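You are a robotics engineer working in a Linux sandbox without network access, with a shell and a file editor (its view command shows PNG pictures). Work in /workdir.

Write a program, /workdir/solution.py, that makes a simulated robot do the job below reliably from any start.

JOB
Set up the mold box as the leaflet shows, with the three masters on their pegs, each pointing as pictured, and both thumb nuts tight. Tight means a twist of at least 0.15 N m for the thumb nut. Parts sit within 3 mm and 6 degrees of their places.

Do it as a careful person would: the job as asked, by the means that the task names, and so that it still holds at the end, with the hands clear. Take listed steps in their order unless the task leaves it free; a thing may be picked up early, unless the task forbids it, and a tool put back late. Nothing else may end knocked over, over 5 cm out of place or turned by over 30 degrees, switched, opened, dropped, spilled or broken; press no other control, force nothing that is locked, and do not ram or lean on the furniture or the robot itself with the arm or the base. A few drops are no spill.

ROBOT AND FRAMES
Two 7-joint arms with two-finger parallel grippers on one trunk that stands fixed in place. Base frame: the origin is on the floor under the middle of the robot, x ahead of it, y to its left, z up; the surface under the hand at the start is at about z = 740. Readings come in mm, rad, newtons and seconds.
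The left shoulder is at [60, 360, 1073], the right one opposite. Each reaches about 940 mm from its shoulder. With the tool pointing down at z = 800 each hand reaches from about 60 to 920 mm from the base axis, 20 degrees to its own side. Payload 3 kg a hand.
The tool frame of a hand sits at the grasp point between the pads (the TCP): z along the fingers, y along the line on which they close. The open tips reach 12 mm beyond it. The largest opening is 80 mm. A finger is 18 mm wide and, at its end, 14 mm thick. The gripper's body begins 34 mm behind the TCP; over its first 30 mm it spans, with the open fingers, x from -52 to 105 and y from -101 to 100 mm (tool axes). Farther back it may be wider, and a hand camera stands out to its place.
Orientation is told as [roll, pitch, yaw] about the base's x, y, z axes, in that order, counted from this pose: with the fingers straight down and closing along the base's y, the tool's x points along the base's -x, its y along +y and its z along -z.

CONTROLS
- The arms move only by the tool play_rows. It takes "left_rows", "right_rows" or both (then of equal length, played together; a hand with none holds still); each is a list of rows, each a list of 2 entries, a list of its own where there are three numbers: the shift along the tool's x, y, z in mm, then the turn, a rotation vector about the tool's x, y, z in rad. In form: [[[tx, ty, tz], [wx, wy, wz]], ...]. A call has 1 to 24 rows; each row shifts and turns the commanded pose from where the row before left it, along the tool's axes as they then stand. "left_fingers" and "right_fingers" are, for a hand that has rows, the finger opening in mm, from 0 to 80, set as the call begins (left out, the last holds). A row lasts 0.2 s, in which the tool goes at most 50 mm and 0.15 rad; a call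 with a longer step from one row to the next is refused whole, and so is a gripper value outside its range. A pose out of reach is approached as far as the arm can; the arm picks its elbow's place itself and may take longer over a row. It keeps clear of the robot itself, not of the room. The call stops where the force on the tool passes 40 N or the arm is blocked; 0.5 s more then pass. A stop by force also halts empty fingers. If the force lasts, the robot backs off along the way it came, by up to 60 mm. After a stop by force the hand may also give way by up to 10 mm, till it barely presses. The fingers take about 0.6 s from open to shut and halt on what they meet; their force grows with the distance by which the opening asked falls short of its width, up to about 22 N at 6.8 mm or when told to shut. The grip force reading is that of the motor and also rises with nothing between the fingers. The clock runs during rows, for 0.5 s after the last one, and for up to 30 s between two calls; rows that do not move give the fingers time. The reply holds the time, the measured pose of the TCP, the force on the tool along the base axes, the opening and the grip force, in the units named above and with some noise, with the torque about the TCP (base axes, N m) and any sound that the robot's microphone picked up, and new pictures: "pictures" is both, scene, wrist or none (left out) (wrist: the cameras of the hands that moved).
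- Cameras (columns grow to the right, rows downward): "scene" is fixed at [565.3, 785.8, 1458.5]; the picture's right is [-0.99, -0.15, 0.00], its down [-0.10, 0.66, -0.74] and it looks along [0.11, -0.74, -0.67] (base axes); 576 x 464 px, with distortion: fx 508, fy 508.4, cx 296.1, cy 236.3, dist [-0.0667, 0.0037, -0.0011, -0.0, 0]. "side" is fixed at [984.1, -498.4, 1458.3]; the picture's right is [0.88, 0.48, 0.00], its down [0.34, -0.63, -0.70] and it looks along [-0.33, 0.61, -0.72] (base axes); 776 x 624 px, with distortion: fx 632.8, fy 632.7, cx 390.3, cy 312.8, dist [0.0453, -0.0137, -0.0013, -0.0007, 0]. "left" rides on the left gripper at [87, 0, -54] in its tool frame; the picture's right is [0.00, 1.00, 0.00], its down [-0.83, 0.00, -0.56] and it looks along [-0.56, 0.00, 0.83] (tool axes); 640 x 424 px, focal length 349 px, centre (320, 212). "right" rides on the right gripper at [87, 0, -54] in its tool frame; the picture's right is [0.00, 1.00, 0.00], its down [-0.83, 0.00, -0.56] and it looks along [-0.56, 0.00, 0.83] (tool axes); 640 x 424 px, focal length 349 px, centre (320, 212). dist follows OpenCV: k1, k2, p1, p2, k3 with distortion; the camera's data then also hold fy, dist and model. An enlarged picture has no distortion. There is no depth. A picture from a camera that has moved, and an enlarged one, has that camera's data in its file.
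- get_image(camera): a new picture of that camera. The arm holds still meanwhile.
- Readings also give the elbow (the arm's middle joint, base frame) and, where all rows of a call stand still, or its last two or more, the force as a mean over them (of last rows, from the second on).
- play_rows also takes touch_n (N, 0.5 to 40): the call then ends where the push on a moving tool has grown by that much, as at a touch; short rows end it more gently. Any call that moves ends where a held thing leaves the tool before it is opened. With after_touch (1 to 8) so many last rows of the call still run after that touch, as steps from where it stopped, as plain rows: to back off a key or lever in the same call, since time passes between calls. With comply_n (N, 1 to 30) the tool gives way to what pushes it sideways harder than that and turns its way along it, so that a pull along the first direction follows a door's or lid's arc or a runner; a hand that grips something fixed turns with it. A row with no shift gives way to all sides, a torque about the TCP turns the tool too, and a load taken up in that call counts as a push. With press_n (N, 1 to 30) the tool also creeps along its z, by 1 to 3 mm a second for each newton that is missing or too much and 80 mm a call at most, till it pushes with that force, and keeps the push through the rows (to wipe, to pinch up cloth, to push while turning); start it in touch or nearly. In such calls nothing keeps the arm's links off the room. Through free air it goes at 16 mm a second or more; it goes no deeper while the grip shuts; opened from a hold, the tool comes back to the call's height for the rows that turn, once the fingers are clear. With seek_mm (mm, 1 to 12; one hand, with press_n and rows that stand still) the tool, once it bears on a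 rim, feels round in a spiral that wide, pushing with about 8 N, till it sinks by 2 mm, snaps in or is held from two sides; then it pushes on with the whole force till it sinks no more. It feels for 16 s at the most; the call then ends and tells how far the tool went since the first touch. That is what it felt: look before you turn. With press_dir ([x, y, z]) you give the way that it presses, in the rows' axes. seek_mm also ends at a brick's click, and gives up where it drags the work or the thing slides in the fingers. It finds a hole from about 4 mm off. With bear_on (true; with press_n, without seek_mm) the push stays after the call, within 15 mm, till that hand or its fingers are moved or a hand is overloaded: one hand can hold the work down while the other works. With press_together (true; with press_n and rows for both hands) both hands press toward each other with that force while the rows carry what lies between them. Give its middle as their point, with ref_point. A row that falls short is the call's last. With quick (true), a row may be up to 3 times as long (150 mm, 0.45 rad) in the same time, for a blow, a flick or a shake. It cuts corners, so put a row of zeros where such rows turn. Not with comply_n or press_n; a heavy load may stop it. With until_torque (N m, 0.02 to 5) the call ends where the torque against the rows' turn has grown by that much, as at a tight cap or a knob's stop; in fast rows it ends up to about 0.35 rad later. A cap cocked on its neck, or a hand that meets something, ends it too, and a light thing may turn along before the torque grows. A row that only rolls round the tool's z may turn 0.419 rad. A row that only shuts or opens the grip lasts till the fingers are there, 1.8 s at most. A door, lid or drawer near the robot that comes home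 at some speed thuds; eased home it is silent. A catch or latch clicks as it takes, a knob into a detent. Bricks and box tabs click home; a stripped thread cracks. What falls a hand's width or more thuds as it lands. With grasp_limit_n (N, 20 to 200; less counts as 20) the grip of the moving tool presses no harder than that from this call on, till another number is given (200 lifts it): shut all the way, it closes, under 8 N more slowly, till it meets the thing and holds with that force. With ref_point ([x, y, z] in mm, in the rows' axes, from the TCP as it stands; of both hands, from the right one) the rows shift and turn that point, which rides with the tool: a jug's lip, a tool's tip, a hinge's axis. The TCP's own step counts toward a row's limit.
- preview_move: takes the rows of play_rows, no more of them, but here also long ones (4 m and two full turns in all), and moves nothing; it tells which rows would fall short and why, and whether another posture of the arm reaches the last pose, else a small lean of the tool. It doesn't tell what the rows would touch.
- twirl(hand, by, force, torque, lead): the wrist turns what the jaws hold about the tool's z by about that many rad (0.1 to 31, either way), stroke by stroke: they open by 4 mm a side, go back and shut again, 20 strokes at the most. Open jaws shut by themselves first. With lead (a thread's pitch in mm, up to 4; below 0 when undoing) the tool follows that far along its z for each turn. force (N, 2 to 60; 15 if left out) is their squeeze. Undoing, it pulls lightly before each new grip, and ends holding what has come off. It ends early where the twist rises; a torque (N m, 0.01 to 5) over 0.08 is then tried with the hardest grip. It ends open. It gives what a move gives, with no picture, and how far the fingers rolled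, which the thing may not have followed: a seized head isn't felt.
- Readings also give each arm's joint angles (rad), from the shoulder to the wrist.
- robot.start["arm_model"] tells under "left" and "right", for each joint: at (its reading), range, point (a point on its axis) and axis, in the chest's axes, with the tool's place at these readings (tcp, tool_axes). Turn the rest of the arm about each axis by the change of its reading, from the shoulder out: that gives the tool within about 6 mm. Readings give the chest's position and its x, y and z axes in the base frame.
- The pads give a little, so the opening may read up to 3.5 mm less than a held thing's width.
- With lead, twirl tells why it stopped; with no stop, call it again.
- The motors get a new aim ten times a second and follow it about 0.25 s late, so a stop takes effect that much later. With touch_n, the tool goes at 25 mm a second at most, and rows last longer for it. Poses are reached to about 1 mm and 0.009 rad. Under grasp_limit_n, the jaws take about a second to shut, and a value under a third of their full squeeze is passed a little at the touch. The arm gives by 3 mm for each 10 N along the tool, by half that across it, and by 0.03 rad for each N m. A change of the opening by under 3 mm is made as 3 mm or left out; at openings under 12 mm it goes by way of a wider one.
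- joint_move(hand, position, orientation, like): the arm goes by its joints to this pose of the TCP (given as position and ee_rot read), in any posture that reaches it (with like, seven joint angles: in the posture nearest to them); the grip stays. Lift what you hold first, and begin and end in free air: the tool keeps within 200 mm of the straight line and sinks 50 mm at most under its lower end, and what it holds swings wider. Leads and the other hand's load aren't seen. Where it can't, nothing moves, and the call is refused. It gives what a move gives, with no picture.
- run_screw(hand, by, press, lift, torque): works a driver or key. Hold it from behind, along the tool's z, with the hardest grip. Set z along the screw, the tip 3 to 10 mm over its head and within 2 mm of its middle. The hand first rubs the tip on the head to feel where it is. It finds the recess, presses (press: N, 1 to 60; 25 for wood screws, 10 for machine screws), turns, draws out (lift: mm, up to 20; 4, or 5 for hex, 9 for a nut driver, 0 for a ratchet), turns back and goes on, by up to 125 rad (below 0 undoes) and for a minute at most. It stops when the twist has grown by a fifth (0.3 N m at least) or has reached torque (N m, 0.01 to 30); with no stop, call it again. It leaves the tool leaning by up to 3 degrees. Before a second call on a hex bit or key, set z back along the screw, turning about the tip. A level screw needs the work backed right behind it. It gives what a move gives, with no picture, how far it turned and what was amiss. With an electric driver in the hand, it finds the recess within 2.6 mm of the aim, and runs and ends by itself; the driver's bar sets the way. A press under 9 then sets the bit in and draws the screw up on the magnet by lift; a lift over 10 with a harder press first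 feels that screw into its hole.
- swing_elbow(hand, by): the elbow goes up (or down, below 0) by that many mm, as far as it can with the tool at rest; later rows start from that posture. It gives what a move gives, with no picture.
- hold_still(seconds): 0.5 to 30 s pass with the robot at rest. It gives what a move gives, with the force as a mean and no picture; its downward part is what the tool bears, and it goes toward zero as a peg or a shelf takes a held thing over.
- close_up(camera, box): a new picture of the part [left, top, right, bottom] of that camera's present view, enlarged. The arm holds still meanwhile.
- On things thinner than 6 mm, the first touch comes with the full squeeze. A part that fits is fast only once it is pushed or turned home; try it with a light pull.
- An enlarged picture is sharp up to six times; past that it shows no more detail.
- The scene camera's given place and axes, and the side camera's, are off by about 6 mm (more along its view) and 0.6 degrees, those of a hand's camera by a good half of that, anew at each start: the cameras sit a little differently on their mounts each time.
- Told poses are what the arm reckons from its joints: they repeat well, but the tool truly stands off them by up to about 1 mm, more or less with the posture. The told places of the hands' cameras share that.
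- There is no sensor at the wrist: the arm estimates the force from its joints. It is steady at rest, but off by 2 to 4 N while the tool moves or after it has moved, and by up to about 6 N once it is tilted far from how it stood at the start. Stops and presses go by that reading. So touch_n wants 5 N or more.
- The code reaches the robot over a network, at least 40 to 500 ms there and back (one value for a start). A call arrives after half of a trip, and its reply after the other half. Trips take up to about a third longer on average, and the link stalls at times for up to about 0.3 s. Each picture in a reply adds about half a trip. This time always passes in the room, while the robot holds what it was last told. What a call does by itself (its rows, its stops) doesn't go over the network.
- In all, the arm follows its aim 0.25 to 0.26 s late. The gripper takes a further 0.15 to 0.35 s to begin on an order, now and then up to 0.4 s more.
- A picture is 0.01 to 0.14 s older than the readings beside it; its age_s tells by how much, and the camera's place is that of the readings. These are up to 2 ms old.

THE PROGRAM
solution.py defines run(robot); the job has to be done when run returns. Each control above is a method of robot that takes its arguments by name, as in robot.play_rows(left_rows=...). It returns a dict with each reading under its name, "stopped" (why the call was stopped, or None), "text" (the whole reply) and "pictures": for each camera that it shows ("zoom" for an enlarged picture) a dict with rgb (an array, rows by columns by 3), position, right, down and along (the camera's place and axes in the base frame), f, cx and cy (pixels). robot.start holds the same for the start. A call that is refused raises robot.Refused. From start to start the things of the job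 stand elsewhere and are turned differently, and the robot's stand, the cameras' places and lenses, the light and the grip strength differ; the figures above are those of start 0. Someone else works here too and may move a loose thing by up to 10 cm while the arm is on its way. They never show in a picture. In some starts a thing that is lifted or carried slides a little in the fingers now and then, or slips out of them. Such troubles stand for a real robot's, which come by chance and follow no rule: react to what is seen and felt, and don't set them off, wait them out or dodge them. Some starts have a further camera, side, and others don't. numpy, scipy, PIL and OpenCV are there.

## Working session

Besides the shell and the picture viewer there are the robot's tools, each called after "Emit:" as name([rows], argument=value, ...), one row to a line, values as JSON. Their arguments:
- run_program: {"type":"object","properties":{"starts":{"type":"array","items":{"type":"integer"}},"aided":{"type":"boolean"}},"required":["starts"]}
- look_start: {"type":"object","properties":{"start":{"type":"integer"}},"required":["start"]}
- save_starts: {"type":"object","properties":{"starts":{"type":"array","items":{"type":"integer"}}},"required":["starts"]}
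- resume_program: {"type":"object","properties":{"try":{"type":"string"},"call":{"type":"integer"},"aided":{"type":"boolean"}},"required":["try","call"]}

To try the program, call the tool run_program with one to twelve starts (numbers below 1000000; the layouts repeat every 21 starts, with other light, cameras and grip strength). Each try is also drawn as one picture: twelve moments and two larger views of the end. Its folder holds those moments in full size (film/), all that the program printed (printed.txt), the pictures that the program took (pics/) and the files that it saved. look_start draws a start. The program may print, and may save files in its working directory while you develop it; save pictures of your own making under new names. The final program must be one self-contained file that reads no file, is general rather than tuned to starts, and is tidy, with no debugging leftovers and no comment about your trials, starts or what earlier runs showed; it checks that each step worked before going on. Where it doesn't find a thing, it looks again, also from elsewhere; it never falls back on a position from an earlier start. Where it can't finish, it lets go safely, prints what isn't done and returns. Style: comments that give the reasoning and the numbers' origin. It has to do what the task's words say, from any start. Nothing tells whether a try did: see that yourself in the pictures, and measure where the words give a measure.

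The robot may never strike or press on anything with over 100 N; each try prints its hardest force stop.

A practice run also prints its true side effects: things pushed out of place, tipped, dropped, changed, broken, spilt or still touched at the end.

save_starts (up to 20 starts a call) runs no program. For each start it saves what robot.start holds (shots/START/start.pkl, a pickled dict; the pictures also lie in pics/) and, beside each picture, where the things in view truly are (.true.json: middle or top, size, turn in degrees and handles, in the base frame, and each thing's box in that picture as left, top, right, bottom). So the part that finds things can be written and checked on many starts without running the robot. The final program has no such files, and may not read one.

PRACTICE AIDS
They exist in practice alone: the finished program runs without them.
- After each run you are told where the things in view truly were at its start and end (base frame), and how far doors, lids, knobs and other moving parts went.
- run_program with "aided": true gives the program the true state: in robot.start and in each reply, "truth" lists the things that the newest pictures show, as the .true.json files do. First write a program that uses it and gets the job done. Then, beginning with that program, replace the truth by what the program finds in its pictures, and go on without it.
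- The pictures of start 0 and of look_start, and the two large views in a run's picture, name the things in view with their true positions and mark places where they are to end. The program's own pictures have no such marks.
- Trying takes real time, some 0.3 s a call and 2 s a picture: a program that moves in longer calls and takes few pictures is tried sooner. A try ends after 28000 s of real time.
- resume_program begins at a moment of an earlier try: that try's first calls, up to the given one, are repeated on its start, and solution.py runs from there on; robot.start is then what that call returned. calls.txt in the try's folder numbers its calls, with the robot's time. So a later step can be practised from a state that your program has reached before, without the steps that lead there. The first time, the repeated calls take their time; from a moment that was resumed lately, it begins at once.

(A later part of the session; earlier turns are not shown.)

Emit:
run_program(starts=[224,225,226,227,228,229,230,231,232])

```text
start 224: the program ran to its end; ended at 1229 s after 609 calls; force stops 0; side effects: none; picture: runs/038_start224/film.png
truly, at the start (base frame, mm): mold base middle [529.0, 310.0, 779.0], turned -91.0 degrees; heart master middle [578.0, -74.0, 753.0], turned 85.0 degrees; star master middle [664.0, 197.0, 748.0], turned 170.0 degrees; drop master middle [714.0, -215.0, 748.0], turned 56.0 degrees; short wall middle [624.0, 390.0, 769.0], turned -90.0 degrees; long wall middle [678.0, 390.0, 769.0], turned -90.0 degrees; clamp bar middle [749.0, 64.0, 747.0], turned 74.0 degrees; short wall middle [732.0, 390.0, 769.0], turned -90.0 degrees; long wall middle [786.0, 390.0, 769.0], turned -90.0 degrees; clamp bar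 middle [579.0, 68.0, 747.0], turned -10.0 degrees; thumb nut middle [826.0, -160.0, 747.0], turned 142.0 degrees; thumb nut middle [544.0, -60.0, 747.0], turned 167.0 degrees
truly, at the end (base frame, mm): mold base middle [529.0, 307.0, 779.0], turned -91.0 degrees; heart master middle [530.0, 341.0, 764.0], turned -92.0 degrees; star master middle [530.0, 307.0, 764.0], turned -91.0 degrees; drop master middle [531.0, 273.0, 764.0], turned -91.0 degrees; short wall middle [530.0, 363.0, 772.0], turned -2.0 degrees; long wall middle [565.0, 306.0, 772.0], turned -91.0 degrees; clamp bar middle [527.0, 232.0, 799.0], turned -2.0 degrees; short wall middle [528.0, 251.0, 772.0], turned 178.0 degrees; long wall middle [493.0, 308.0, 772.0], turned -91.0 degrees; clamp bar middle [530.0, 381.0, 799.0], turned 179.0 degrees; thumb nut middle [527.0, 232.0, 813.0], turned 14.0 degrees; thumb nut middle [531.0, 382.0, 813.0], turned -78.0 degrees
Trying again: the long wall is not in its seat
The mold box is set up and both thumb nuts are tight.

start 225: the program ran to its end; ended at 998 s after 570 calls; force stops 0; side effects: none; picture: runs/038_start225/film.png
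truly, at the start (base frame, mm): mold base middle [700.0, 63.0, 779.0], turned -84.0 degrees; heart master middle [695.0, -94.0, 756.0], turned -96.0 degrees; star master middle [848.0, -310.0, 748.0], turned 106.0 degrees; drop master middle [492.0, -146.0, 748.0], turned 6.0 degrees; short wall middle [624.0, 290.0, 769.0], turned -90.0 degrees; long wall middle [678.0, 290.0, 769.0], turned -90.0 degrees; clamp bar middle [553.0, 35.0, 747.0], turned 156.0 degrees; short wall middle [732.0, 290.0, 769.0], turned -90.0 degrees; long wall middle [786.0, 290.0, 769.0], turned -90.0 degrees; clamp bar middle [780.0, -142.0, 758.0], turned 81.0 degrees; thumb nut middle [848.0, 16.0, 747.0], turned 167.0 degrees; thumb nut middle [711.0, -204.0, 755.0], turned -132.0 degrees
truly, at the end (base frame, mm): mold base middle [700.0, 64.0, 779.0], turned -83.0 degrees; heart master middle [697.0, 98.0, 764.0], turned -84.0 degrees; star master middle [701.0, 64.0, 764.0], turned -83.0 degrees; drop master middle [707.0, 30.0, 764.0], turned -83.0 degrees; short wall middle [706.0, 8.0, 772.0], turned -173.0 degrees; long wall middle [736.0, 68.0, 772.0], turned -83.0 degrees; clamp bar middle [709.0, -11.0, 799.0], turned -173.0 degrees; short wall middle [694.0, 119.0, 772.0], turned 7.0 degrees; long wall middle [664.0, 59.0, 772.0], turned -83.0 degrees; clamp bar middle [691.0, 138.0, 799.0], turned 6.0 degrees; thumb nut middle [691.0, 138.0, 813.0], turned 153.0 degrees; thumb nut middle [709.0, -11.0, 813.0], turned -138.0 degrees
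Trying again: the fingers missed the star
The mold box is set up and both thumb nuts are tight.

start 226: the program ran to its end; ended at 932 s after 530 calls; force stops 0; side effects: none; picture: runs/038_start226/film.png
truly, at the start (base frame, mm): mold base middle [590.0, 180.0, 779.0], turned -13.0 degrees; heart master middle [767.0, 57.0, 756.0], turned -116.0 degrees; star master middle [871.0, -51.0, 748.0], turned 48.0 degrees; drop master middle [818.0, 0.0, 753.0], turned 179.0 degrees; short wall middle [624.0, 440.0, 769.0], turned -90.0 degrees; long wall middle [678.0, 440.0, 769.0], turned -90.0 degrees; clamp bar middle [563.0, -4.0, 747.0], turned 95.0 degrees; short wall middle [732.0, 440.0, 769.0], turned -90.0 degrees; long wall middle [786.0, 440.0, 769.0], turned -90.0 degrees; clamp bar middle [677.0, -143.0, 751.0], turned 47.0 degrees; thumb nut middle [705.0, -24.0, 755.0], turned 73.0 degrees; thumb nut middle [766.0, 108.0, 747.0], turned -156.0 degrees
truly, at the end (base frame, mm): mold base middle [588.0, 180.0, 779.0], turned -14.0 degrees; heart master middle [556.0, 188.0, 764.0], turned -14.0 degrees; star master middle [589.0, 181.0, 764.0], turned -14.0 degrees; drop master middle [622.0, 175.0, 764.0], turned -14.0 degrees; short wall middle [643.0, 167.0, 772.0], turned -104.0 degrees; long wall middle [597.0, 215.0, 772.0], turned -14.0 degrees; clamp bar middle [660.0, 162.0, 799.0], turned 76.0 degrees; short wall middle [534.0, 193.0, 772.0], turned -104.0 degrees; long wall middle [580.0, 145.0, 772.0], turned -14.0 degrees; clamp bar middle [516.0, 197.0, 799.0], turned 77.0 degrees; thumb nut middle [661.0, 162.0, 813.0], turned 109.0 degrees; thumb nut middle [515.0, 197.0, 813.0], turned -154.0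 degrees
Trying again: the clamp bar slipped out of the fingers
The mold box is set up and both thumb nuts are tight.

start 227: the program ran to its end; ended at 907 s after 556 calls; force stops 0; side effects: none; picture: runs/038_start227/film.png
truly, at the start (base frame, mm): mold base middle [747.0, 86.0, 779.0], turned 167.0 degrees; heart master middle [524.0, -3.0, 748.0], turned -15.0 degrees; star master middle [627.0, -202.0, 756.0], turned -40.0 degrees; drop master middle [552.0, -226.0, 748.0], turned -48.0 degrees; short wall middle [624.0, 340.0, 769.0], turned -90.0 degrees; long wall middle [678.0, 340.0, 769.0], turned -90.0 degrees; clamp bar middle [796.0, -57.0, 752.0], turned -26.0 degrees; short wall middle [732.0, 340.0, 769.0], turned -90.0 degrees; long wall middle [786.0, 340.0, 769.0], turned -90.0 degrees; clamp bar middle [691.0, -150.0, 758.0], turned -90.0 degrees; thumb nut middle [695.0, -273.0, 747.0], turned -156.0 degrees; thumb nut middle [635.0, -122.0, 755.0], turned -65.0 degrees
truly, at the end (base frame, mm): mold base middle [713.0, 89.0, 779.0], turned 167.0 degrees; heart master middle [747.0, 80.0, 764.0], turned 167.0 degrees; star master middle [713.0, 87.0, 764.0], turned 167.0 degrees; drop master middle [679.0, 94.0, 764.0], turned 167.0 degrees; short wall middle [768.0, 76.0, 772.0], turned -104.0 degrees; long wall middle [722.0, 123.0, 772.0], turned -13.0 degrees; clamp bar middle [787.0, 70.0, 799.0], turned -103.0 degrees; short wall middle [659.0, 101.0, 772.0], turned -103.0 degrees; long wall middle [705.0, 53.0, 772.0], turned -13.0 degrees; clamp bar middle [641.0, 106.0, 799.0], turned -103.0 degrees; thumb nut middle [640.0, 106.0, 813.0], turned -23.0 degrees; thumb nut middle [786.0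, 71.0, 813.0], turned -68.0 degrees
The mold box is set up and both thumb nuts are tight.

start 228: the program ran to its end; ended at 1100 s after 541 calls; force stops 0; side effects: none; picture: runs/038_start228/film.png
truly, at the start (base frame, mm): mold base middle [738.0, 11.0, 779.0], turned 116.0 degrees; heart master middle [714.0, -190.0, 756.0], turned 96.0 degrees; star master middle [501.0, -164.0, 748.0], turned 10.0 degrees; drop master middle [744.0, -316.0, 756.0], turned -113.0 degrees; short wall middle [624.0, 240.0, 769.0], turned -90.0 degrees; long wall middle [678.0, 240.0, 769.0], turned -90.0 degrees; clamp bar middle [528.0, -243.0, 747.0], turned -2.0 degrees; short wall middle [732.0, 240.0, 769.0], turned -90.0 degrees; long wall middle [786.0, 240.0, 769.0], turned -90.0 degrees; clamp bar middle [530.0, -61.0, 747.0], turned 48.0 degrees; thumb nut middle [620.0, -406.0, 747.0], turned 116.0 degrees; thumb nut middle [855.0, -266.0, 747.0], turned 19.0 degrees
truly, at the end (base frame, mm): mold base middle [717.0, -2.0, 779.0], turned 108.0 degrees; heart master middle [727.0, -34.0, 764.0], turned 108.0 degrees; star master middle [716.0, -2.0, 764.0], turned 107.0 degrees; drop master middle [705.0, 30.0, 764.0], turned 107.0 degrees; short wall middle [735.0, -55.0, 772.0], turned 18.0 degrees; long wall middle [752.0, 9.0, 772.0], turned -72.0 degrees; clamp bar middle [740.0, -73.0, 799.0], turned 18.0 degrees; short wall middle [701.0, 52.0, 772.0], turned 18.0 degrees; long wall middle [683.0, -13.0, 772.0], turned -72.0 degrees; clamp bar middle [694.0, 70.0, 799.0], turned 18.0 degrees; thumb nut middle [740.0, -73.0, 813.0], turned -143.0 degrees; thumb nut middle [695.0, 70.0, 813.0], turned 59.0 degrees
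The mold box is set up and both thumb nuts are tight.

start 229: the program ran to its end; ended at 889 s after 471 calls; force stops 0; side effects: none; picture: runs/038_start229/film.png
truly, at the start (base frame, mm): mold base middle [618.0, 199.0, 779.0], turned -171.0 degrees; heart master middle [525.0, -102.0, 748.0], turned 124.0 degrees; star master middle [532.0, 314.0, 748.0], turned -10.0 degrees; drop master middle [526.0, 7.0, 748.0], turned 139.0 degrees; short wall middle [624.0, 440.0, 769.0], turned -90.0 degrees; long wall middle [678.0, 440.0, 769.0], turned -90.0 degrees; clamp bar middle [701.0, -161.0, 751.0], turned 51.0 degrees; short wall middle [732.0, 440.0, 769.0], turned -90.0 degrees; long wall middle [786.0, 440.0, 769.0], turned -90.0 degrees; clamp bar middle [793.0, 201.0, 747.0], turned -78.0 degrees; thumb nut middle [772.0, 110.0, 747.0], turned 79.0 degrees; thumb nut middle [719.0, 34.0, 755.0], turned 42.0 degrees
truly, at the end (base frame, mm): mold base middle [617.0, 200.0, 779.0], turned -171.0 degrees; heart master middle [651.0, 205.0, 764.0], turned -171.0 degrees; star master middle [618.0, 199.0, 764.0], turned -171.0 degrees; drop master middle [584.0, 192.0, 764.0], turned -172.0 degrees; short wall middle [673.0, 209.0, 772.0], turned -81.0 degrees; long wall middle [623.0, 165.0, 772.0], turned 9.0 degrees; clamp bar middle [544.0, 188.0, 799.0], turned 99.0 degrees; short wall middle [562.0, 191.0, 772.0], turned -81.0 degrees; long wall middle [612.0, 235.0, 772.0], turned -171.0 degrees; clamp bar middle [692.0, 212.0, 799.0], turned -81.0 degrees; thumb nut middle [543.0, 188.0, 813.0], turned 154.0 degrees; thumb nut middle [691.0, 211.0, 813.0], turned 103.0 degrees
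Trying again: the star slipped out of the fingers
The mold box is set up and both thumb nuts are tight.

start 230: the program ran to its end; ended at 958 s after 570 calls; force stops 0; side effects: none; picture: runs/038_start230/film.png
truly, at the start (base frame, mm): mold base middle [692.0, 104.0, 779.0], turned -107.0 degrees; heart master middle [484.0, -88.0, 748.0], turned -170.0 degrees; star master middle [833.0, 149.0, 748.0], turned -169.0 degrees; drop master middle [840.0, 27.0, 748.0], turned 158.0 degrees; short wall middle [624.0, 340.0, 769.0], turned -90.0 degrees; long wall middle [678.0, 340.0, 769.0], turned -90.0 degrees; clamp bar middle [593.0, -194.0, 751.0], turned 68.0 degrees; short wall middle [732.0, 340.0, 769.0], turned -90.0 degrees; long wall middle [786.0, 340.0, 769.0], turned -90.0 degrees; clamp bar middle [685.0, -110.0, 758.0], turned -106.0 degrees; thumb nut middle [754.0, -124.0, 755.0], turned 50.0 degrees; thumb nut middle [509.0, 137.0, 747.0], turned -122.0 degrees
truly, at the end (base frame, mm): mold base middle [694.0, 104.0, 779.0], turned -108.0 degrees; heart master middle [705.0, 136.0, 764.0], turned -108.0 degrees; star master middle [696.0, 103.0, 764.0], turned -108.0 degrees; drop master middle [687.0, 71.0, 764.0], turned -108.0 degrees; short wall middle [712.0, 157.0, 772.0], turned -18.0 degrees; long wall middle [728.0, 92.0, 772.0], turned -108.0 degrees; clamp bar middle [671.0, 33.0, 799.0], turned 162.0 degrees; short wall middle [677.0, 50.0, 772.0], turned -18.0 degrees; long wall middle [660.0, 115.0, 772.0], turned -108.0 degrees; clamp bar middle [717.0, 175.0, 799.0], turned -17.0 degrees; thumb nut middle [671.0, 32.0, 813.0], turned 126.0 degrees; thumb nut middle [718.0, 175.0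, 813.0], turned 45.0 degrees
The mold box is set up and both thumb nuts are tight.

start 231: the program ran to its end; ended at 1118 s after 569 calls; force stops 0; side effects: none; picture: runs/038_start231/film.png
truly, at the start (base frame, mm): mold base middle [761.0, 103.0, 779.0], turned -96.0 degrees; heart master middle [795.0, -41.0, 756.0], turned -73.0 degrees; star master middle [646.0, 175.0, 748.0], turned 4.0 degrees; drop master middle [587.0, 176.0, 748.0], turned 78.0 degrees; short wall middle [674.0, 340.0, 769.0], turned -90.0 degrees; long wall middle [728.0, 340.0, 769.0], turned -90.0 degrees; clamp bar middle [760.0, -148.0, 758.0], turned -51.0 degrees; short wall middle [782.0, 340.0, 769.0], turned -90.0 degrees; long wall middle [836.0, 340.0, 769.0], turned -90.0 degrees; clamp bar middle [643.0, -103.0, 751.0], turned -137.0 degrees; thumb nut middle [838.0, -208.0, 755.0], turned -38.0 degrees; thumb nut middle [879.0, 81.0, 747.0], turned 65.0 degrees
truly, at the end (base frame, mm): mold base middle [759.0, 100.0, 779.0], turned -97.0 degrees; heart master middle [764.0, 134.0, 764.0], turned -97.0 degrees; star master middle [761.0, 100.0, 764.0], turned -97.0 degrees; drop master middle [758.0, 67.0, 764.0], turned -97.0 degrees; short wall middle [766.0, 156.0, 772.0], turned -7.0 degrees; long wall middle [795.0, 96.0, 772.0], turned -97.0 degrees; clamp bar middle [749.0, 25.0, 799.0], turned 171.0 degrees; short wall middle [752.0, 45.0, 772.0], turned -7.0 degrees; long wall middle [723.0, 104.0, 772.0], turned -97.0 degrees; clamp bar middle [768.0, 174.0, 799.0], turned 174.0 degrees; thumb nut middle [750.0, 26.0, 813.0], turned 46.0 degrees; thumb nut middle [768.0, 175.0, 813.0], turned -174.0 degrees
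Trying again: the right arm stopped: it fell short
The mold box is set up and both thumb nuts are tight.

start 232: the program ran to its end; ended at 888 s after 525 calls; force stops 0; side effects: none; picture: runs/038_start232/film.png
truly, at the start (base frame, mm): mold base middle [608.0, 104.0, 779.0], turned 142.0 degrees; heart master middle [479.0, -87.0, 748.0], turned 144.0 degrees; star master middle [812.0, 20.0, 748.0], turned 123.0 degrees; drop master middle [771.0, -261.0, 748.0], turned -61.0 degrees; short wall middle [624.0, 340.0, 769.0], turned -90.0 degrees; long wall middle [678.0, 340.0, 769.0], turned -90.0 degrees; clamp bar middle [752.0, -164.0, 759.0], turned 38.0 degrees; short wall middle [732.0, 340.0, 769.0], turned -90.0 degrees; long wall middle [786.0, 340.0, 769.0], turned -90.0 degrees; clamp bar middle [603.0, -238.0, 750.0], turned -67.0 degrees; thumb nut middle [660.0, -127.0, 755.0], turned -124.0 degrees; thumb nut middle [605.0, -74.0, 755.0], turned -70.0 degrees
truly, at the end (base frame, mm): mold base middle [608.0, 103.0, 779.0], turned 142.0 degrees; heart master middle [634.0, 82.0, 764.0], turned 142.0 degrees; star master middle [607.0, 102.0, 764.0], turned 142.0 degrees; drop master middle [579.0, 121.0, 764.0], turned 141.0 degrees; short wall middle [652.0, 69.0, 772.0], turned -128.0 degrees; long wall middle [629.0, 132.0, 772.0], turned -38.0 degrees; clamp bar middle [666.0, 58.0, 799.0], turned 52.0 degrees; short wall middle [563.0, 137.0, 772.0], turned -128.0 degrees; long wall middle [585.0, 75.0, 772.0], turned 142.0 degrees; clamp bar middle [549.0, 148.0, 799.0], turned -128.0 degrees; thumb nut middle [548.0, 149.0, 813.0], turned -61.0 degrees; thumb nut middle [667.0, 57.0, 813.0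], turned -145.0 degrees
Trying again: the long wall slipped out of the fingers
The mold box is set up and both thumb nuts are tight.
```

```bash
cd /workdir && sed -n 1330,1760p solution.py
```

```text
        """Yields points at which there may be a new part, each with a guess at its pose or None."""
        # A wall that has dropped back into its slot is seen edge on, and hardly makes a patch.
        for part in self.racked():
            if part.kind in kinds and all(np.linalg.norm(part.middle - known.middle) > 25 for known in self.loose):
                yield part.middle, part.place
        # A part lies on the table or a board, or else on top of something taller.
        for heights in (np.full(GRID.shape[:2], TABLE_Z + 14), Relief(self.things()).under(GRID, 8) + 10):
            yield from ((near, None) for near in self.patches(kinds, views, heights))

    def patches(self, kinds, views, heights):
        """Middles of the patches of the kinds' colour, at these heights, that no known thing accounts for."""
        skip, found = look_alikes(kinds[0], self.things()), []
        chart = from_above(views, [kinds[0].colour], heights, skip)[0]
        chart[GRID[..., 0] < self.table_edge + 4] = 0
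        chart[apply(inverse(self.leaflet), at_height(GRID.reshape(-1, 2), 0))[:, 1].reshape(chart.shape) > 120] = 0
        mask = cv2.morphologyEx((chart > 0.4).astype(np.uint8), cv2.MORPH_OPEN, np.ones((3, 3)))
        count, labels = cv2.connectedComponents(mask)
        # In mm^2, a patch is from a sixth (of a wall: its edge) to four times the part's face.
        face = np.prod(np.sort(np.ptp(kinds[0].corners, axis=0))[1:])
        for cells in (labels == k for k in range(1, count)):
            if min(0.15 * face, 300) < cells.sum() * CELL ** 2 < 4 * face:
                found.append(np.r_[GRID[cells].mean(0), heights[cells].mean() - 2])
        return found


FAMILIES = ((HEART,), (DROP,), (STAR, NUT), (BAR,), (SHORT_WALL,), (LONG_WALL,))


# ---------------------------------------------------------------------------
# Planning: what the hand would touch, and which grips work at both ends
# ---------------------------------------------------------------------------


# The hand as boxes in the tool's frame, from the brief and from the other hand's pictures:
# ranges of x, |y| and z, and 1 where y counts from half the opening.
HAND_BOXES = np.array([
    (-9, 9, 0, 14.2, -13, 12, 1), (-10, 10, 7, 20, -21, -13, 1), (-10.5, 10.5, 11, 26, -33, -21, 1),  # finger
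    (-20, 20, 0, 101, -65, -33, 0), (-30, 30, 0, 101, -100, -65, 0),  # body
    (-52, -28, 0, 17, -80, -45, 0),  # plug
    (74, 110, 0, 15, -80, -47, 0), (30, 74, 0, 8, -80, -68, 0),  # camera and its stalk
    (-55, 55, 0, 55, -135, -100, 0), (-90, 90, 0, 90, -200, -135, 0)], np.float32)  # wrist


def hand_points():
    """Points on the boxes' fronts and sides for shut fingers, and the side to which opening moves each."""
    rows = []
    for x0, x1, y0, y1, z0, z1, finger in HAND_BOXES:
        gap = 4 if z1 > 0 else 6 if z1 > -50 else 15 if z1 > -90 else 30
        xs, ys, zs = (np.linspace(a, b, 1 + math.ceil(abs(b - a) / step))
                      for a, b, step in ((x0, x1, gap), (y0, y1, gap), (z1, z0, max(gap, 8))))
        rows += [(x, side * y, z, side * finger) for side in (1, -1) for x in xs for y in ys for z in zs
                 if z == z1 or x in (x0, x1) or y == y1 or (finger and y == y0)]
    rows = np.array(rows, np.float32)
    return rows[:, :3], rows[:, 3]


HAND, HAND_SIDES = hand_points()
# The underside of the wrist's housing, about the middle of joint 6.
WRIST_UNDERSIDE = at_height(np.mgrid[-45:46:18, -45:46:18].reshape(2, -1).T, -55)


def hand_at(tool, opening):
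    return apply(tool, HAND + np.outer(HAND_SIDES, (0, opening / 2, 0)))


def hand_gap(tools, openings, points):
    """For each tool pose, how near its hand comes to any of the points."""
    tools = np.reshape(tools, (-1, 4, 4)).astype(np.float32)
    x, y, z = np.moveaxis((points.astype(np.float32) - tools[:, None, :3, 3]) @ tools[:, :3, :3], -1, 0)
    gaps = []
    for x0, x1, y0, y1, z0, z1, finger in HAND_BOXES:
        out = np.abs(y) - finger * np.reshape(openings, (-1, 1)).astype(np.float32) / 2
        gaps.append(np.max([x0 - x, x - x1, y0 - out, out - y1, z0 - z, z - z1], 0).min(1))
    return np.min(gaps, 0)


class Relief:
    """The height of whatever stands at each square millimetre of the work area."""

    def __init__(self, things):
        self.heights = np.full((AREA_HIGH - AREA_LOW).astype(int), TABLE_Z, np.float32)
        slabs = []
        for shape, place in things:
            if shape is LEAFLET:
                slabs += [apply(place, at_height(rectangle(-211, 211, v, 200), 5 + (v + 1) * 1.73))
                          for v in range(-2, 150, 2)]
            elif not isinstance(shape, Kind):
                slabs += [apply(place, prism.corners) for prism in shape.prisms]
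        layers = [(slab[:, 2].max(), slab) for slab in slabs]
        for shape, place in things:
            if isinstance(shape, Kind):
                # A part may lie aslant, so it is drawn as contours 2 mm apart.
                points = apply(place, shape.points)
                layers += [(z, points[points[:, 2] > z - 2.1])
                           for z in np.arange(points[:, 2].max(), points[:, 2].min(), -2)]
        for z, points in sorted(layers, key=lambda layer: layer[0]):
            fill(self.heights, (points[:, :2] - AREA_LOW)[:, ::-1], float(z))
        self.widened = {}

    def under(self, points, margin):
        """The greatest height within `margin` mm of each point."""
        if margin not in self.widened:
            disc = cv2.getStructuringElement(cv2.MORPH_ELLIPSE, (2 * margin + 1,) * 2)
            self.widened[margin] = cv2.dilate(self.heights, disc)
        cells = np.clip(points[..., :2] - AREA_LOW + 0.5, 0, AREA_HIGH - AREA_LOW - 1).astype(int)
        return self.widened[margin][cells[..., 0], cells[..., 1]]

    def headroom(self, tools, openings, margin, load=None):
        """For each tool pose, how far hand and load could sink before they touch."""
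        tools = np.reshape(tools, (-1, 4, 4)).astype(np.float32)
        points, sides = HAND, HAND_SIDES
        if load is not None:
            points, sides = np.r_[points, load], np.r_[sides, np.zeros(len(load))]
        spread = np.reshape(openings, (-1, 1, 1)) / 2 * sides[:, None] * tools[:, None, :3, 1]
        points = points @ tools[:, :3, :3].transpose(0, 2, 1) + tools[:, None, :3, 3] + spread
        return np.min(points[..., 2] - self.under(points, margin), 1)


def at_rest(kind, result, views, relief, others):
    """The fit made to agree with what the part lies on.

    Nearly level over one flat top, it lies flat on that. Else it has at least to touch
    something, and a pose that floats or is sunk in loses support.
    """
    place = result.place
    axis = np.argmax(np.abs(place[2, :3]))
    up = place[:3, axis] * np.sign(place[2, axis])
    if apply(place, kind.corners)[:, 2].min() < TABLE_Z - 10:
        return Fit(place)
    if kind in WALLS and axis == 2:
        return result  # upright, it is in a slot
    middle = apply(place, kind.middle)
    flat = pose(middle, swing(up, (0, 0, 1))) @ shifted(place, -middle)
    points = apply(flat, kind.points)
    ground = relief.under(points, 0)
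    if up[2] > math.cos(14 * DEG) and np.ptp(ground) < 1 and (axis == 2 or kind in WALLS + (BAR,)):
        flat = raised(flat, ground.max() - points[:, 2].min())
        level = carried_over(stiffness((3, 3, 0.3), (0.05, 0.05, 8)), pose(axes=flat[:3, :3]))
        return fit(kind, flat, views, level, (2, 1), others)
    points = apply(place, kind.points)
    sunk = np.percentile(relief.under(points, 0) - points[:, 2], 90)
    afloat = np.min(points[:, 2] - relief.under(points, 2))
    return Fit(raised(place, np.clip(sunk, 0, 2)),
               result.support - 0.04 * np.clip(max(sunk, afloat) - 1.5, 0, 5), result.detail, result.count)


def reach_cost(arm, tools):
    """Infinite out of reach. It rises near full stretch and the wrist's stops, across the
    body, and round the poses at which this arm has failed before."""
    stretch, twist, bend, _ = arm.posture(tools)
    twist = np.minimum(twist - arm.twist_range[0], arm.twist_range[1] - twist)
    across = np.maximum(0, -arm.side * tools[..., 1, 3] - 50)
    cost = (np.maximum(0, 35 - stretch) / 25 + np.maximum(0, 0.7 - twist) * 2
            + np.maximum(0, 0.05 - bend) * 6 + across / 150)
    for failed in arm.shunned:
        alike = np.sum(tools[..., :3, :3] * failed[:3, :3], (-2, -1)) > 1 + 2 * math.cos(20 * DEG)
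        cost = cost + 3 * (alike & (np.linalg.norm(tools[..., :2, 3] - failed[:2, 3], axis=-1) < 35))
    return np.where((stretch > 8) & (twist > 0.1) & (bend > -0.25), cost, np.inf)


def pose_cost(arm, relief, tools, widths, spares):
    """The cost of having the hand at each pose round a part, and the opening to use.

    The fingers get the first of the `spares` (mm beyond the part's width) that has room.
    """
    cost = reach_cost(arm, tools) + np.where(tools[:, 2, 2] < -0.6, 0, np.inf)
    best, openings = np.full(len(tools), np.inf), np.zeros(len(tools))
    some = np.flatnonzero(np.isfinite(cost))
    wrists = arm.posture(tools[some])[3][:, None] + WRIST_UNDERSIDE
    some = some[np.all(wrists[..., 2] > relief.under(wrists, 10), 1)]
    some = some[relief.headroom(tools[some], widths[some], 1) > -0.5] if len(some) else some
    for k, spare in enumerate(spares if len(some) else ()):
        # Under 12 mm the gripper would go by way of a wider opening.
        opening = np.clip(widths[some] + spare, 13, 80)
        tight, easy = (relief.headroom(tools[some], opening, margin) for margin in (1, 4))
        # The arm yields 3 mm to 10 N, so half a millimetre too deep is only a light touch.
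        here = cost[some] + 0.4 * k + np.select([easy > 2.5, easy > 0.9, tight > 0.9, tight > -0.5],
                                                [0, 0.4, 1.5, 3], np.inf)
        openings[some] = np.where(here < best[some], opening, openings[some])
        best[some] = np.minimum(best[some], here)
    return best, openings


def seating_cost(arm, relief, kind, grips, widths, targets):
    """For each grip: the least cost of setting the part at a target, which one, and the opening."""
    # A nut is started by turning it about the tool's axis, so that has to be the nut's.
    apt = (grips[:, 2, 2] < -math.cos(4 * DEG)) | (kind is not NUT)
    costs, openings = np.full((2, len(targets), len(grips)), np.inf)
    for k, target in enumerate(targets if apt.any() else ()):
        costs[k, apt], openings[k, apt] = pose_cost(arm, relief, target @ grips[apt], widths[apt], (12, 7))
        if kind is NUT:  # the wrist needs room for that half turn
            costs[k, apt] += np.maximum(0, arm.twist_range[0] + 3.5 - arm.posture(target @ grips[apt])[1])
    which, every = np.argmin(costs, 0), np.arange(len(grips))
    return costs[which, every], which, openings[which, every]


def askew(kind):
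    """Turns away from a true grip, with their cost, that bring a far part within reach.

    The closing pads swing a part round on the table. Rolled, they hold it cocked, which
    a nut's narrow rim bears only a little.
    """
    rolls = (0, -5, 5, -11, 11) if kind in WALLS else (0, -7, 7) if kind is NUT else (0, -7, 7, -15, 15)
    yaws = (0, -15, 15, -30, 30, -45, 45) if kind is BAR else (0, -10, 10, -20, 20) if kind in MASTERS else (0,)
    return [(roll * DEG, yaw * DEG, 1.5 * bool(roll or yaw) + abs(roll) / 8 + abs(yaw) / 20)
            for roll in rolls for yaw in yaws]


Grasp = collections.namedtuple("Grasp", "cost arm part grip width tool opening")


def grasps(arm, relief, part, holds, skews=((0, 0, 0),), later=0.0):
    """The ways in which the arm can take the part by these holds; `later` is what each will cost after."""
    (grips, widths, own_costs), found = holds, []
    for roll, yaw, extra in skews:
        tools = part.place @ grips
        # The fingertips stay where they are: a wall that they drew aside would wedge in its slot.
        pivots = tools[:, :3] @ (0, 0, 9, 1)
        rolls = Rotation.from_rotvec(roll * unit(np.cross(tools[:, :3, 1], (0, 0, 1)))).as_matrix()
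        changes = about_z(yaw) @ rolls
        tools[:, :3, 3] = pivots + np.einsum("kij,kj->ki", changes, tools[:, :3, 3] - pivots)
        tools[:, :3, :3] = changes @ tools[:, :3, :3]
        costs, openings = pose_cost(arm, relief, tools, widths / math.cos(yaw) + 30 * math.tan(abs(yaw)), (20, 13, 8))
        costs += own_costs + later + extra
        found += [Grasp(costs[k], arm, part, grips[k], widths[k], tools[k], openings[k])
                  for k in np.flatnonzero(np.isfinite(costs))]
    return found


def rough_holds(part):
    """Holds from above at any angle, for a fallen part that none of its own fits where it lies.
    They only serve to get it out into the open; the narrowest and deepest are the steadiest."""
    kind, length = part.kind, np.ptp(part.kind.corners[:, 0])
    centres = apply(part.place, [kind.middle + (k * length, 0, 0)
                                 for k in ((0, -0.2, 0.2, -0.4, 0.4) if length > 50 else (0,))])
    ways = [(inverse(part.place) @ pose(centre + (0, 0, up), tool_axes(yaw * DEG, lean * DEG)), up / 8 + abs(lean) / 24)
            for centre in centres for up in range(0, 25, 4)
            for yaw in range(0, 360, 12) for lean in (0, 20, -20, -32, -42)]
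    grips, costs = (np.array(column) for column in zip(*ways))
    deep = [np.any((np.abs(x) < 6) & (z < 7)) for x, _, z in (apply(inverse(grip), kind.points).T for grip in grips)]
    grips, widths, costs = kind.centred(grips[deep], costs[deep])
    free = (widths > 4.5) & (widths < 62) & (hand_gap(grips, widths + 4, kind.points) > 1)
    return grips[free], widths[free], (costs + widths / 6)[free]


def viewpoint(arm, relief, point, yaw, distance, opening=80, load=None):
    """A tool pose, as near to this yaw and distance as can be, whose camera looks at the point."""
    tools, costs = [], []
    for off in np.arange(-180, 180, 15) * DEG:
        for lean in np.arange(-36, 25, 12) * DEG:
            axes = tool_axes(yaw + off, lean)
            camera = pose(axes=axes) @ CAMERA_NOMINAL
            for farther in (0, 40, 90, 160, 260):
                tools.append(pose(point - (distance + farther) * camera[:3, 2] - camera[:3, 3], axes))
                costs.append(2 * abs(off) + 2 * abs(lean) + farther / 60)
    tools = np.array(tools)
    costs = costs + reach_cost(arm, tools)
    # Nearer than 330 mm to the trunk's axis the arm is in its own way.
    costs[tools[:, 0, 3] < 330] = np.inf
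    for k in np.argsort(costs):
        if np.isfinite(costs[k]) and relief.headroom(tools[k], opening, 8, load)[0] > 20:
            return tools[k]
    return None


def shared_grips(kind, grip, width, costs, count):
    """Of the kind's grips with finite costs, the cheapest that a second hand can take
    while a first has this one: their indices, and their costs with the room counted in."""
    first = [hand_at(grip @ pose((0, 0, -back)), width + spare) for back, spare in ((0, 0), (0, 12), (20, 12))]
    obstacles, found = np.concatenate(first + [kind.points[::2]]), []
    order = np.argsort(costs)[:np.sum(np.isfinite(costs))]
    for some in np.array_split(order, 1 + len(order) // 60):
        gaps = hand_gap(kind.grips[some], kind.widths[some], first[0]) if len(some) else []
        for k, gap in zip(some, gaps):
            if gap > 2.5:
                coming = np.array([kind.grips[k] @ pose((0, 0, -back)) for back in (0, 20, 45)])
                gap = min(gap, hand_gap(coming, kind.widths[k] + 14, obstacles).min())
                if gap > 2.5:
                    found.append((costs[k] + 6 / gap, k))
        if len(found) >= count:
            break
    return sorted(found)[:count]


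def meeting(giver, taker, relief, kind, grips):
    """The cost and pose of the best way to hold the part in the air between the two hands,
    each of which comes from its own side and not from below."""
    places = np.tile(np.eye(4), (len(ATTITUDES), 1, 1))
    places[:, :3, :3], places[:, :3, 3] = ATTITUDES, (560, 0, 930) - ATTITUDES @ kind.middle
    costs = 0
    for arm, grip in zip((giver, taker), grips):
        tools = places @ grip
        ahead, outward, up = tools[:, 0, 2], arm.side * tools[:, 1, 2], tools[:, 2, 2]
        costs = costs + reach_cost(arm, tools) + 2 * outward + 3 * up + 2 * np.maximum(0, -ahead)
        costs[(up > 0.15) | (outward > 0.3)] = np.inf
    for k in np.argsort(costs)[:20]:
        if relief.headroom(places[k] @ np.array(grips), 60, 10, None).min() > 10:
            return costs[k], places[k]
    return np.inf, None


Stroke = collections.namedtuple("Stroke", "cost bar tool shift")


def rake_starts(part):
    """Yields poses of a clamp bar from which its end can move the part, each with a heading and a cost.

    Its end lies on the part with its foot hooked 4 mm behind it. Less surely, it stands 4 mm
    beside the part and just clear of the ground; that serves where nothing can get behind it."""
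    points = apply(part.place, part.kind.points) - part.middle
    for angle, pitch in ((angle, pitch) for angle in np.arange(-110, 111, 10) * DEG for pitch in (6, 18)):
        ahead, aside, up = (points @ about_z(angle)).T
        rear = ahead.max(initial=0, where=(np.abs(aside) < 10) & (up > up.max() - 3))
        axes = about_z(angle) @ turn((0, pitch * DEG, 0))
        for foot, way, cost in (((rear + 4, 0, max(up.max(), up.min() + 7)), 180, 0),
                                ((-3, aside.min() - 14, up.min() + 9), 90, 15),
                                ((-3, aside.max() + 14, up.min() + 9), -90, 15)):
            yield pose(part.middle + about_z(angle) @ foot - BAR_SPAN * axes[:, 0], axes), angle + way * DEG, cost


def strokes(arm, relief, part, grips):
    """Ways to rake the part along with a clamp bar in one of these grips.
    Their cost tells how far off and hemmed in the part ends."""
    points, runs, found = apply(part.place, part.kind.points), np.arange(0, 181, 5), []
    floor = points[:, 2].min()
    for bar, way, cost in rake_starts(part):
        tools = np.concatenate([bar @ alike @ grips for alike in BAR.alike])
        costs = pose_cost(arm, relief, tools, np.full(len(tools), 20.0), (0,))[0]
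        tool = tools[np.argmin(costs)]
        if not np.isfinite(costs.min()) or hand_gap(tool, 20, points)[0] < 2:
            continue
        # Friction keeps the part with the bar in a stroke that is 15 degrees askew.
        for off in (0, -15, 15):
            shifts = np.outer(runs, about_z(way + off * DEG)[:, 0])
            moved, swept = np.array([shifted(tool, shift) for shift in shifts]), points + shifts[:, None]
            room = relief.headroom(moved, 20, 2, apply(inverse(tool) @ bar, BAR.points[::3]))
            # It may touch something to begin with, but must not be driven into it.
            sunk = np.maximum(0, relief.under(swept, 0) - swept[..., 2] - 1).sum(1)
            free = np.cumprod((sunk <= sunk[0]) & (room > 0) & np.isfinite(reach_cost(arm, moved)))
            # Open fingers need 32 mm beside a part, though they can pass over what is 8 mm high.
            # A hand that leans out also needs room in front of it.
            ends = part.middle + shifts
            front = ends - 60 * unit((ends - arm.shoulder) * (1, 1, 0))
            crowd = 3 * np.maximum(floor + 8, relief.under(swept, 32)).mean(1) + relief.under(front, 50)
            scores = (np.maximum(800, np.linalg.norm((ends - arm.shoulder)[:, :2], axis=1)) + crowd + runs / 10
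                      + cost + 3 * costs.min() + abs(off) / 4 + np.where(free & (runs > 10), 0, np.inf))
            k = np.argmin(scores)
            found += [Stroke(scores[k], bar, tool, shifts[k])] * int(np.isfinite(scores[k]))
    return found


def dragged(base, stud, way, length):
    """The base's poses, 4 mm apart, as the stud at this x is pulled along a line.

    It swings in behind the stud: friction acts as on a mass with a radius of gyration of 65 mm."""
    poses = []
    for _ in range(round(length / 4)):
        lever = stud * base[:3, 0]
        point = base[:3, 3] + lever + 4 * way
        axes = about_z(4 * np.cross(lever, way)[2] / (65 ** 2 + stud ** 2)) @ base[:3, :3]
        base = pose(point - stud * axes[:, 0], axes)
        poses.append(base)
    return np.array(poses)


# ---------------------------------------------------------------------------
# Moving about and looking
# ---------------------------------------------------------------------------


def yaw_of(tool):
    return heading(tool[:3, :3] @ DOWN)


def bearing(arm, point):
    return math.atan2(*(point[:2] - arm.shoulder[:2])[::-1])


def load_points(arm):
    return arm.load and apply(arm.load.place, arm.load.kind.points[::3])


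def fingers_of(arm):
    return [(Shape(finger_prisms(arm.opening), 30), arm.at)]


class Looker:
    """Moves the hands clear of all that is known, and keeps that knowledge up to date."""

    def __init__(self, robot):
        self.robot, self.scene = robot, None
        self.arms = [Arm(robot, "left"), Arm(robot, "right")]

    def other(self, arm):
        return self.arms[arm is self.arms[0]]

    def nearest_arm(self, point):
        return min(self.arms, key=lambda arm: np.linalg.norm(point - arm.shoulder))

    def relief(self, without=None, to_come=()):
        return Relief(self.scene.things(without) + list(to_come) if self.scene else [])

    def check(self, arm, stop):
        """Raises Trouble if a move was stopped or the fingers have shut on nothing."""
        if arm.load and arm.opening < 2:
            self.lose(arm)
        if stop:
            raise Trouble(f"the {arm.name} arm stopped: {stop}")

    def lose(self, arm):
        load, arm.load = arm.load, None
        self.scene.last_seen[load.kind] = apply(arm.at, load.middle) * (1, 1, 0) + (0, 0, BASE_TOP)
        raise Trouble(f"the {load.kind.name} slipped out of the fingers")

    def travel(self, arm, goal, fingers=None):
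        """Takes the hand to the goal; an arm whose posture has drifted first sets that right."""
        arm.raise_elbow()
        if arm.drift > 1.1:
            self.park(arm)
        self.check(arm, arm.play(self.route(arm, goal, fingers), fingers))

    def route(self, arm, goal, fingers=None):
        """Poses straight to the goal if there is room, else up, across and down."""
        relief, ends = self.relief(), [arm.aim, goal]
        while True:
            way = np.array(ends[:1] + arm.path(*ends, 7))
            room = relief.headroom(way, max(arm.opening, fingers or 0), 10, load_points(arm)).min()
            level = min(end[2, 3] for end in ends) + 10
            if room > 12 or level > 1100:
                break
            ends = [raised(end, max(0, level - end[2, 3])) for end in ends]
```

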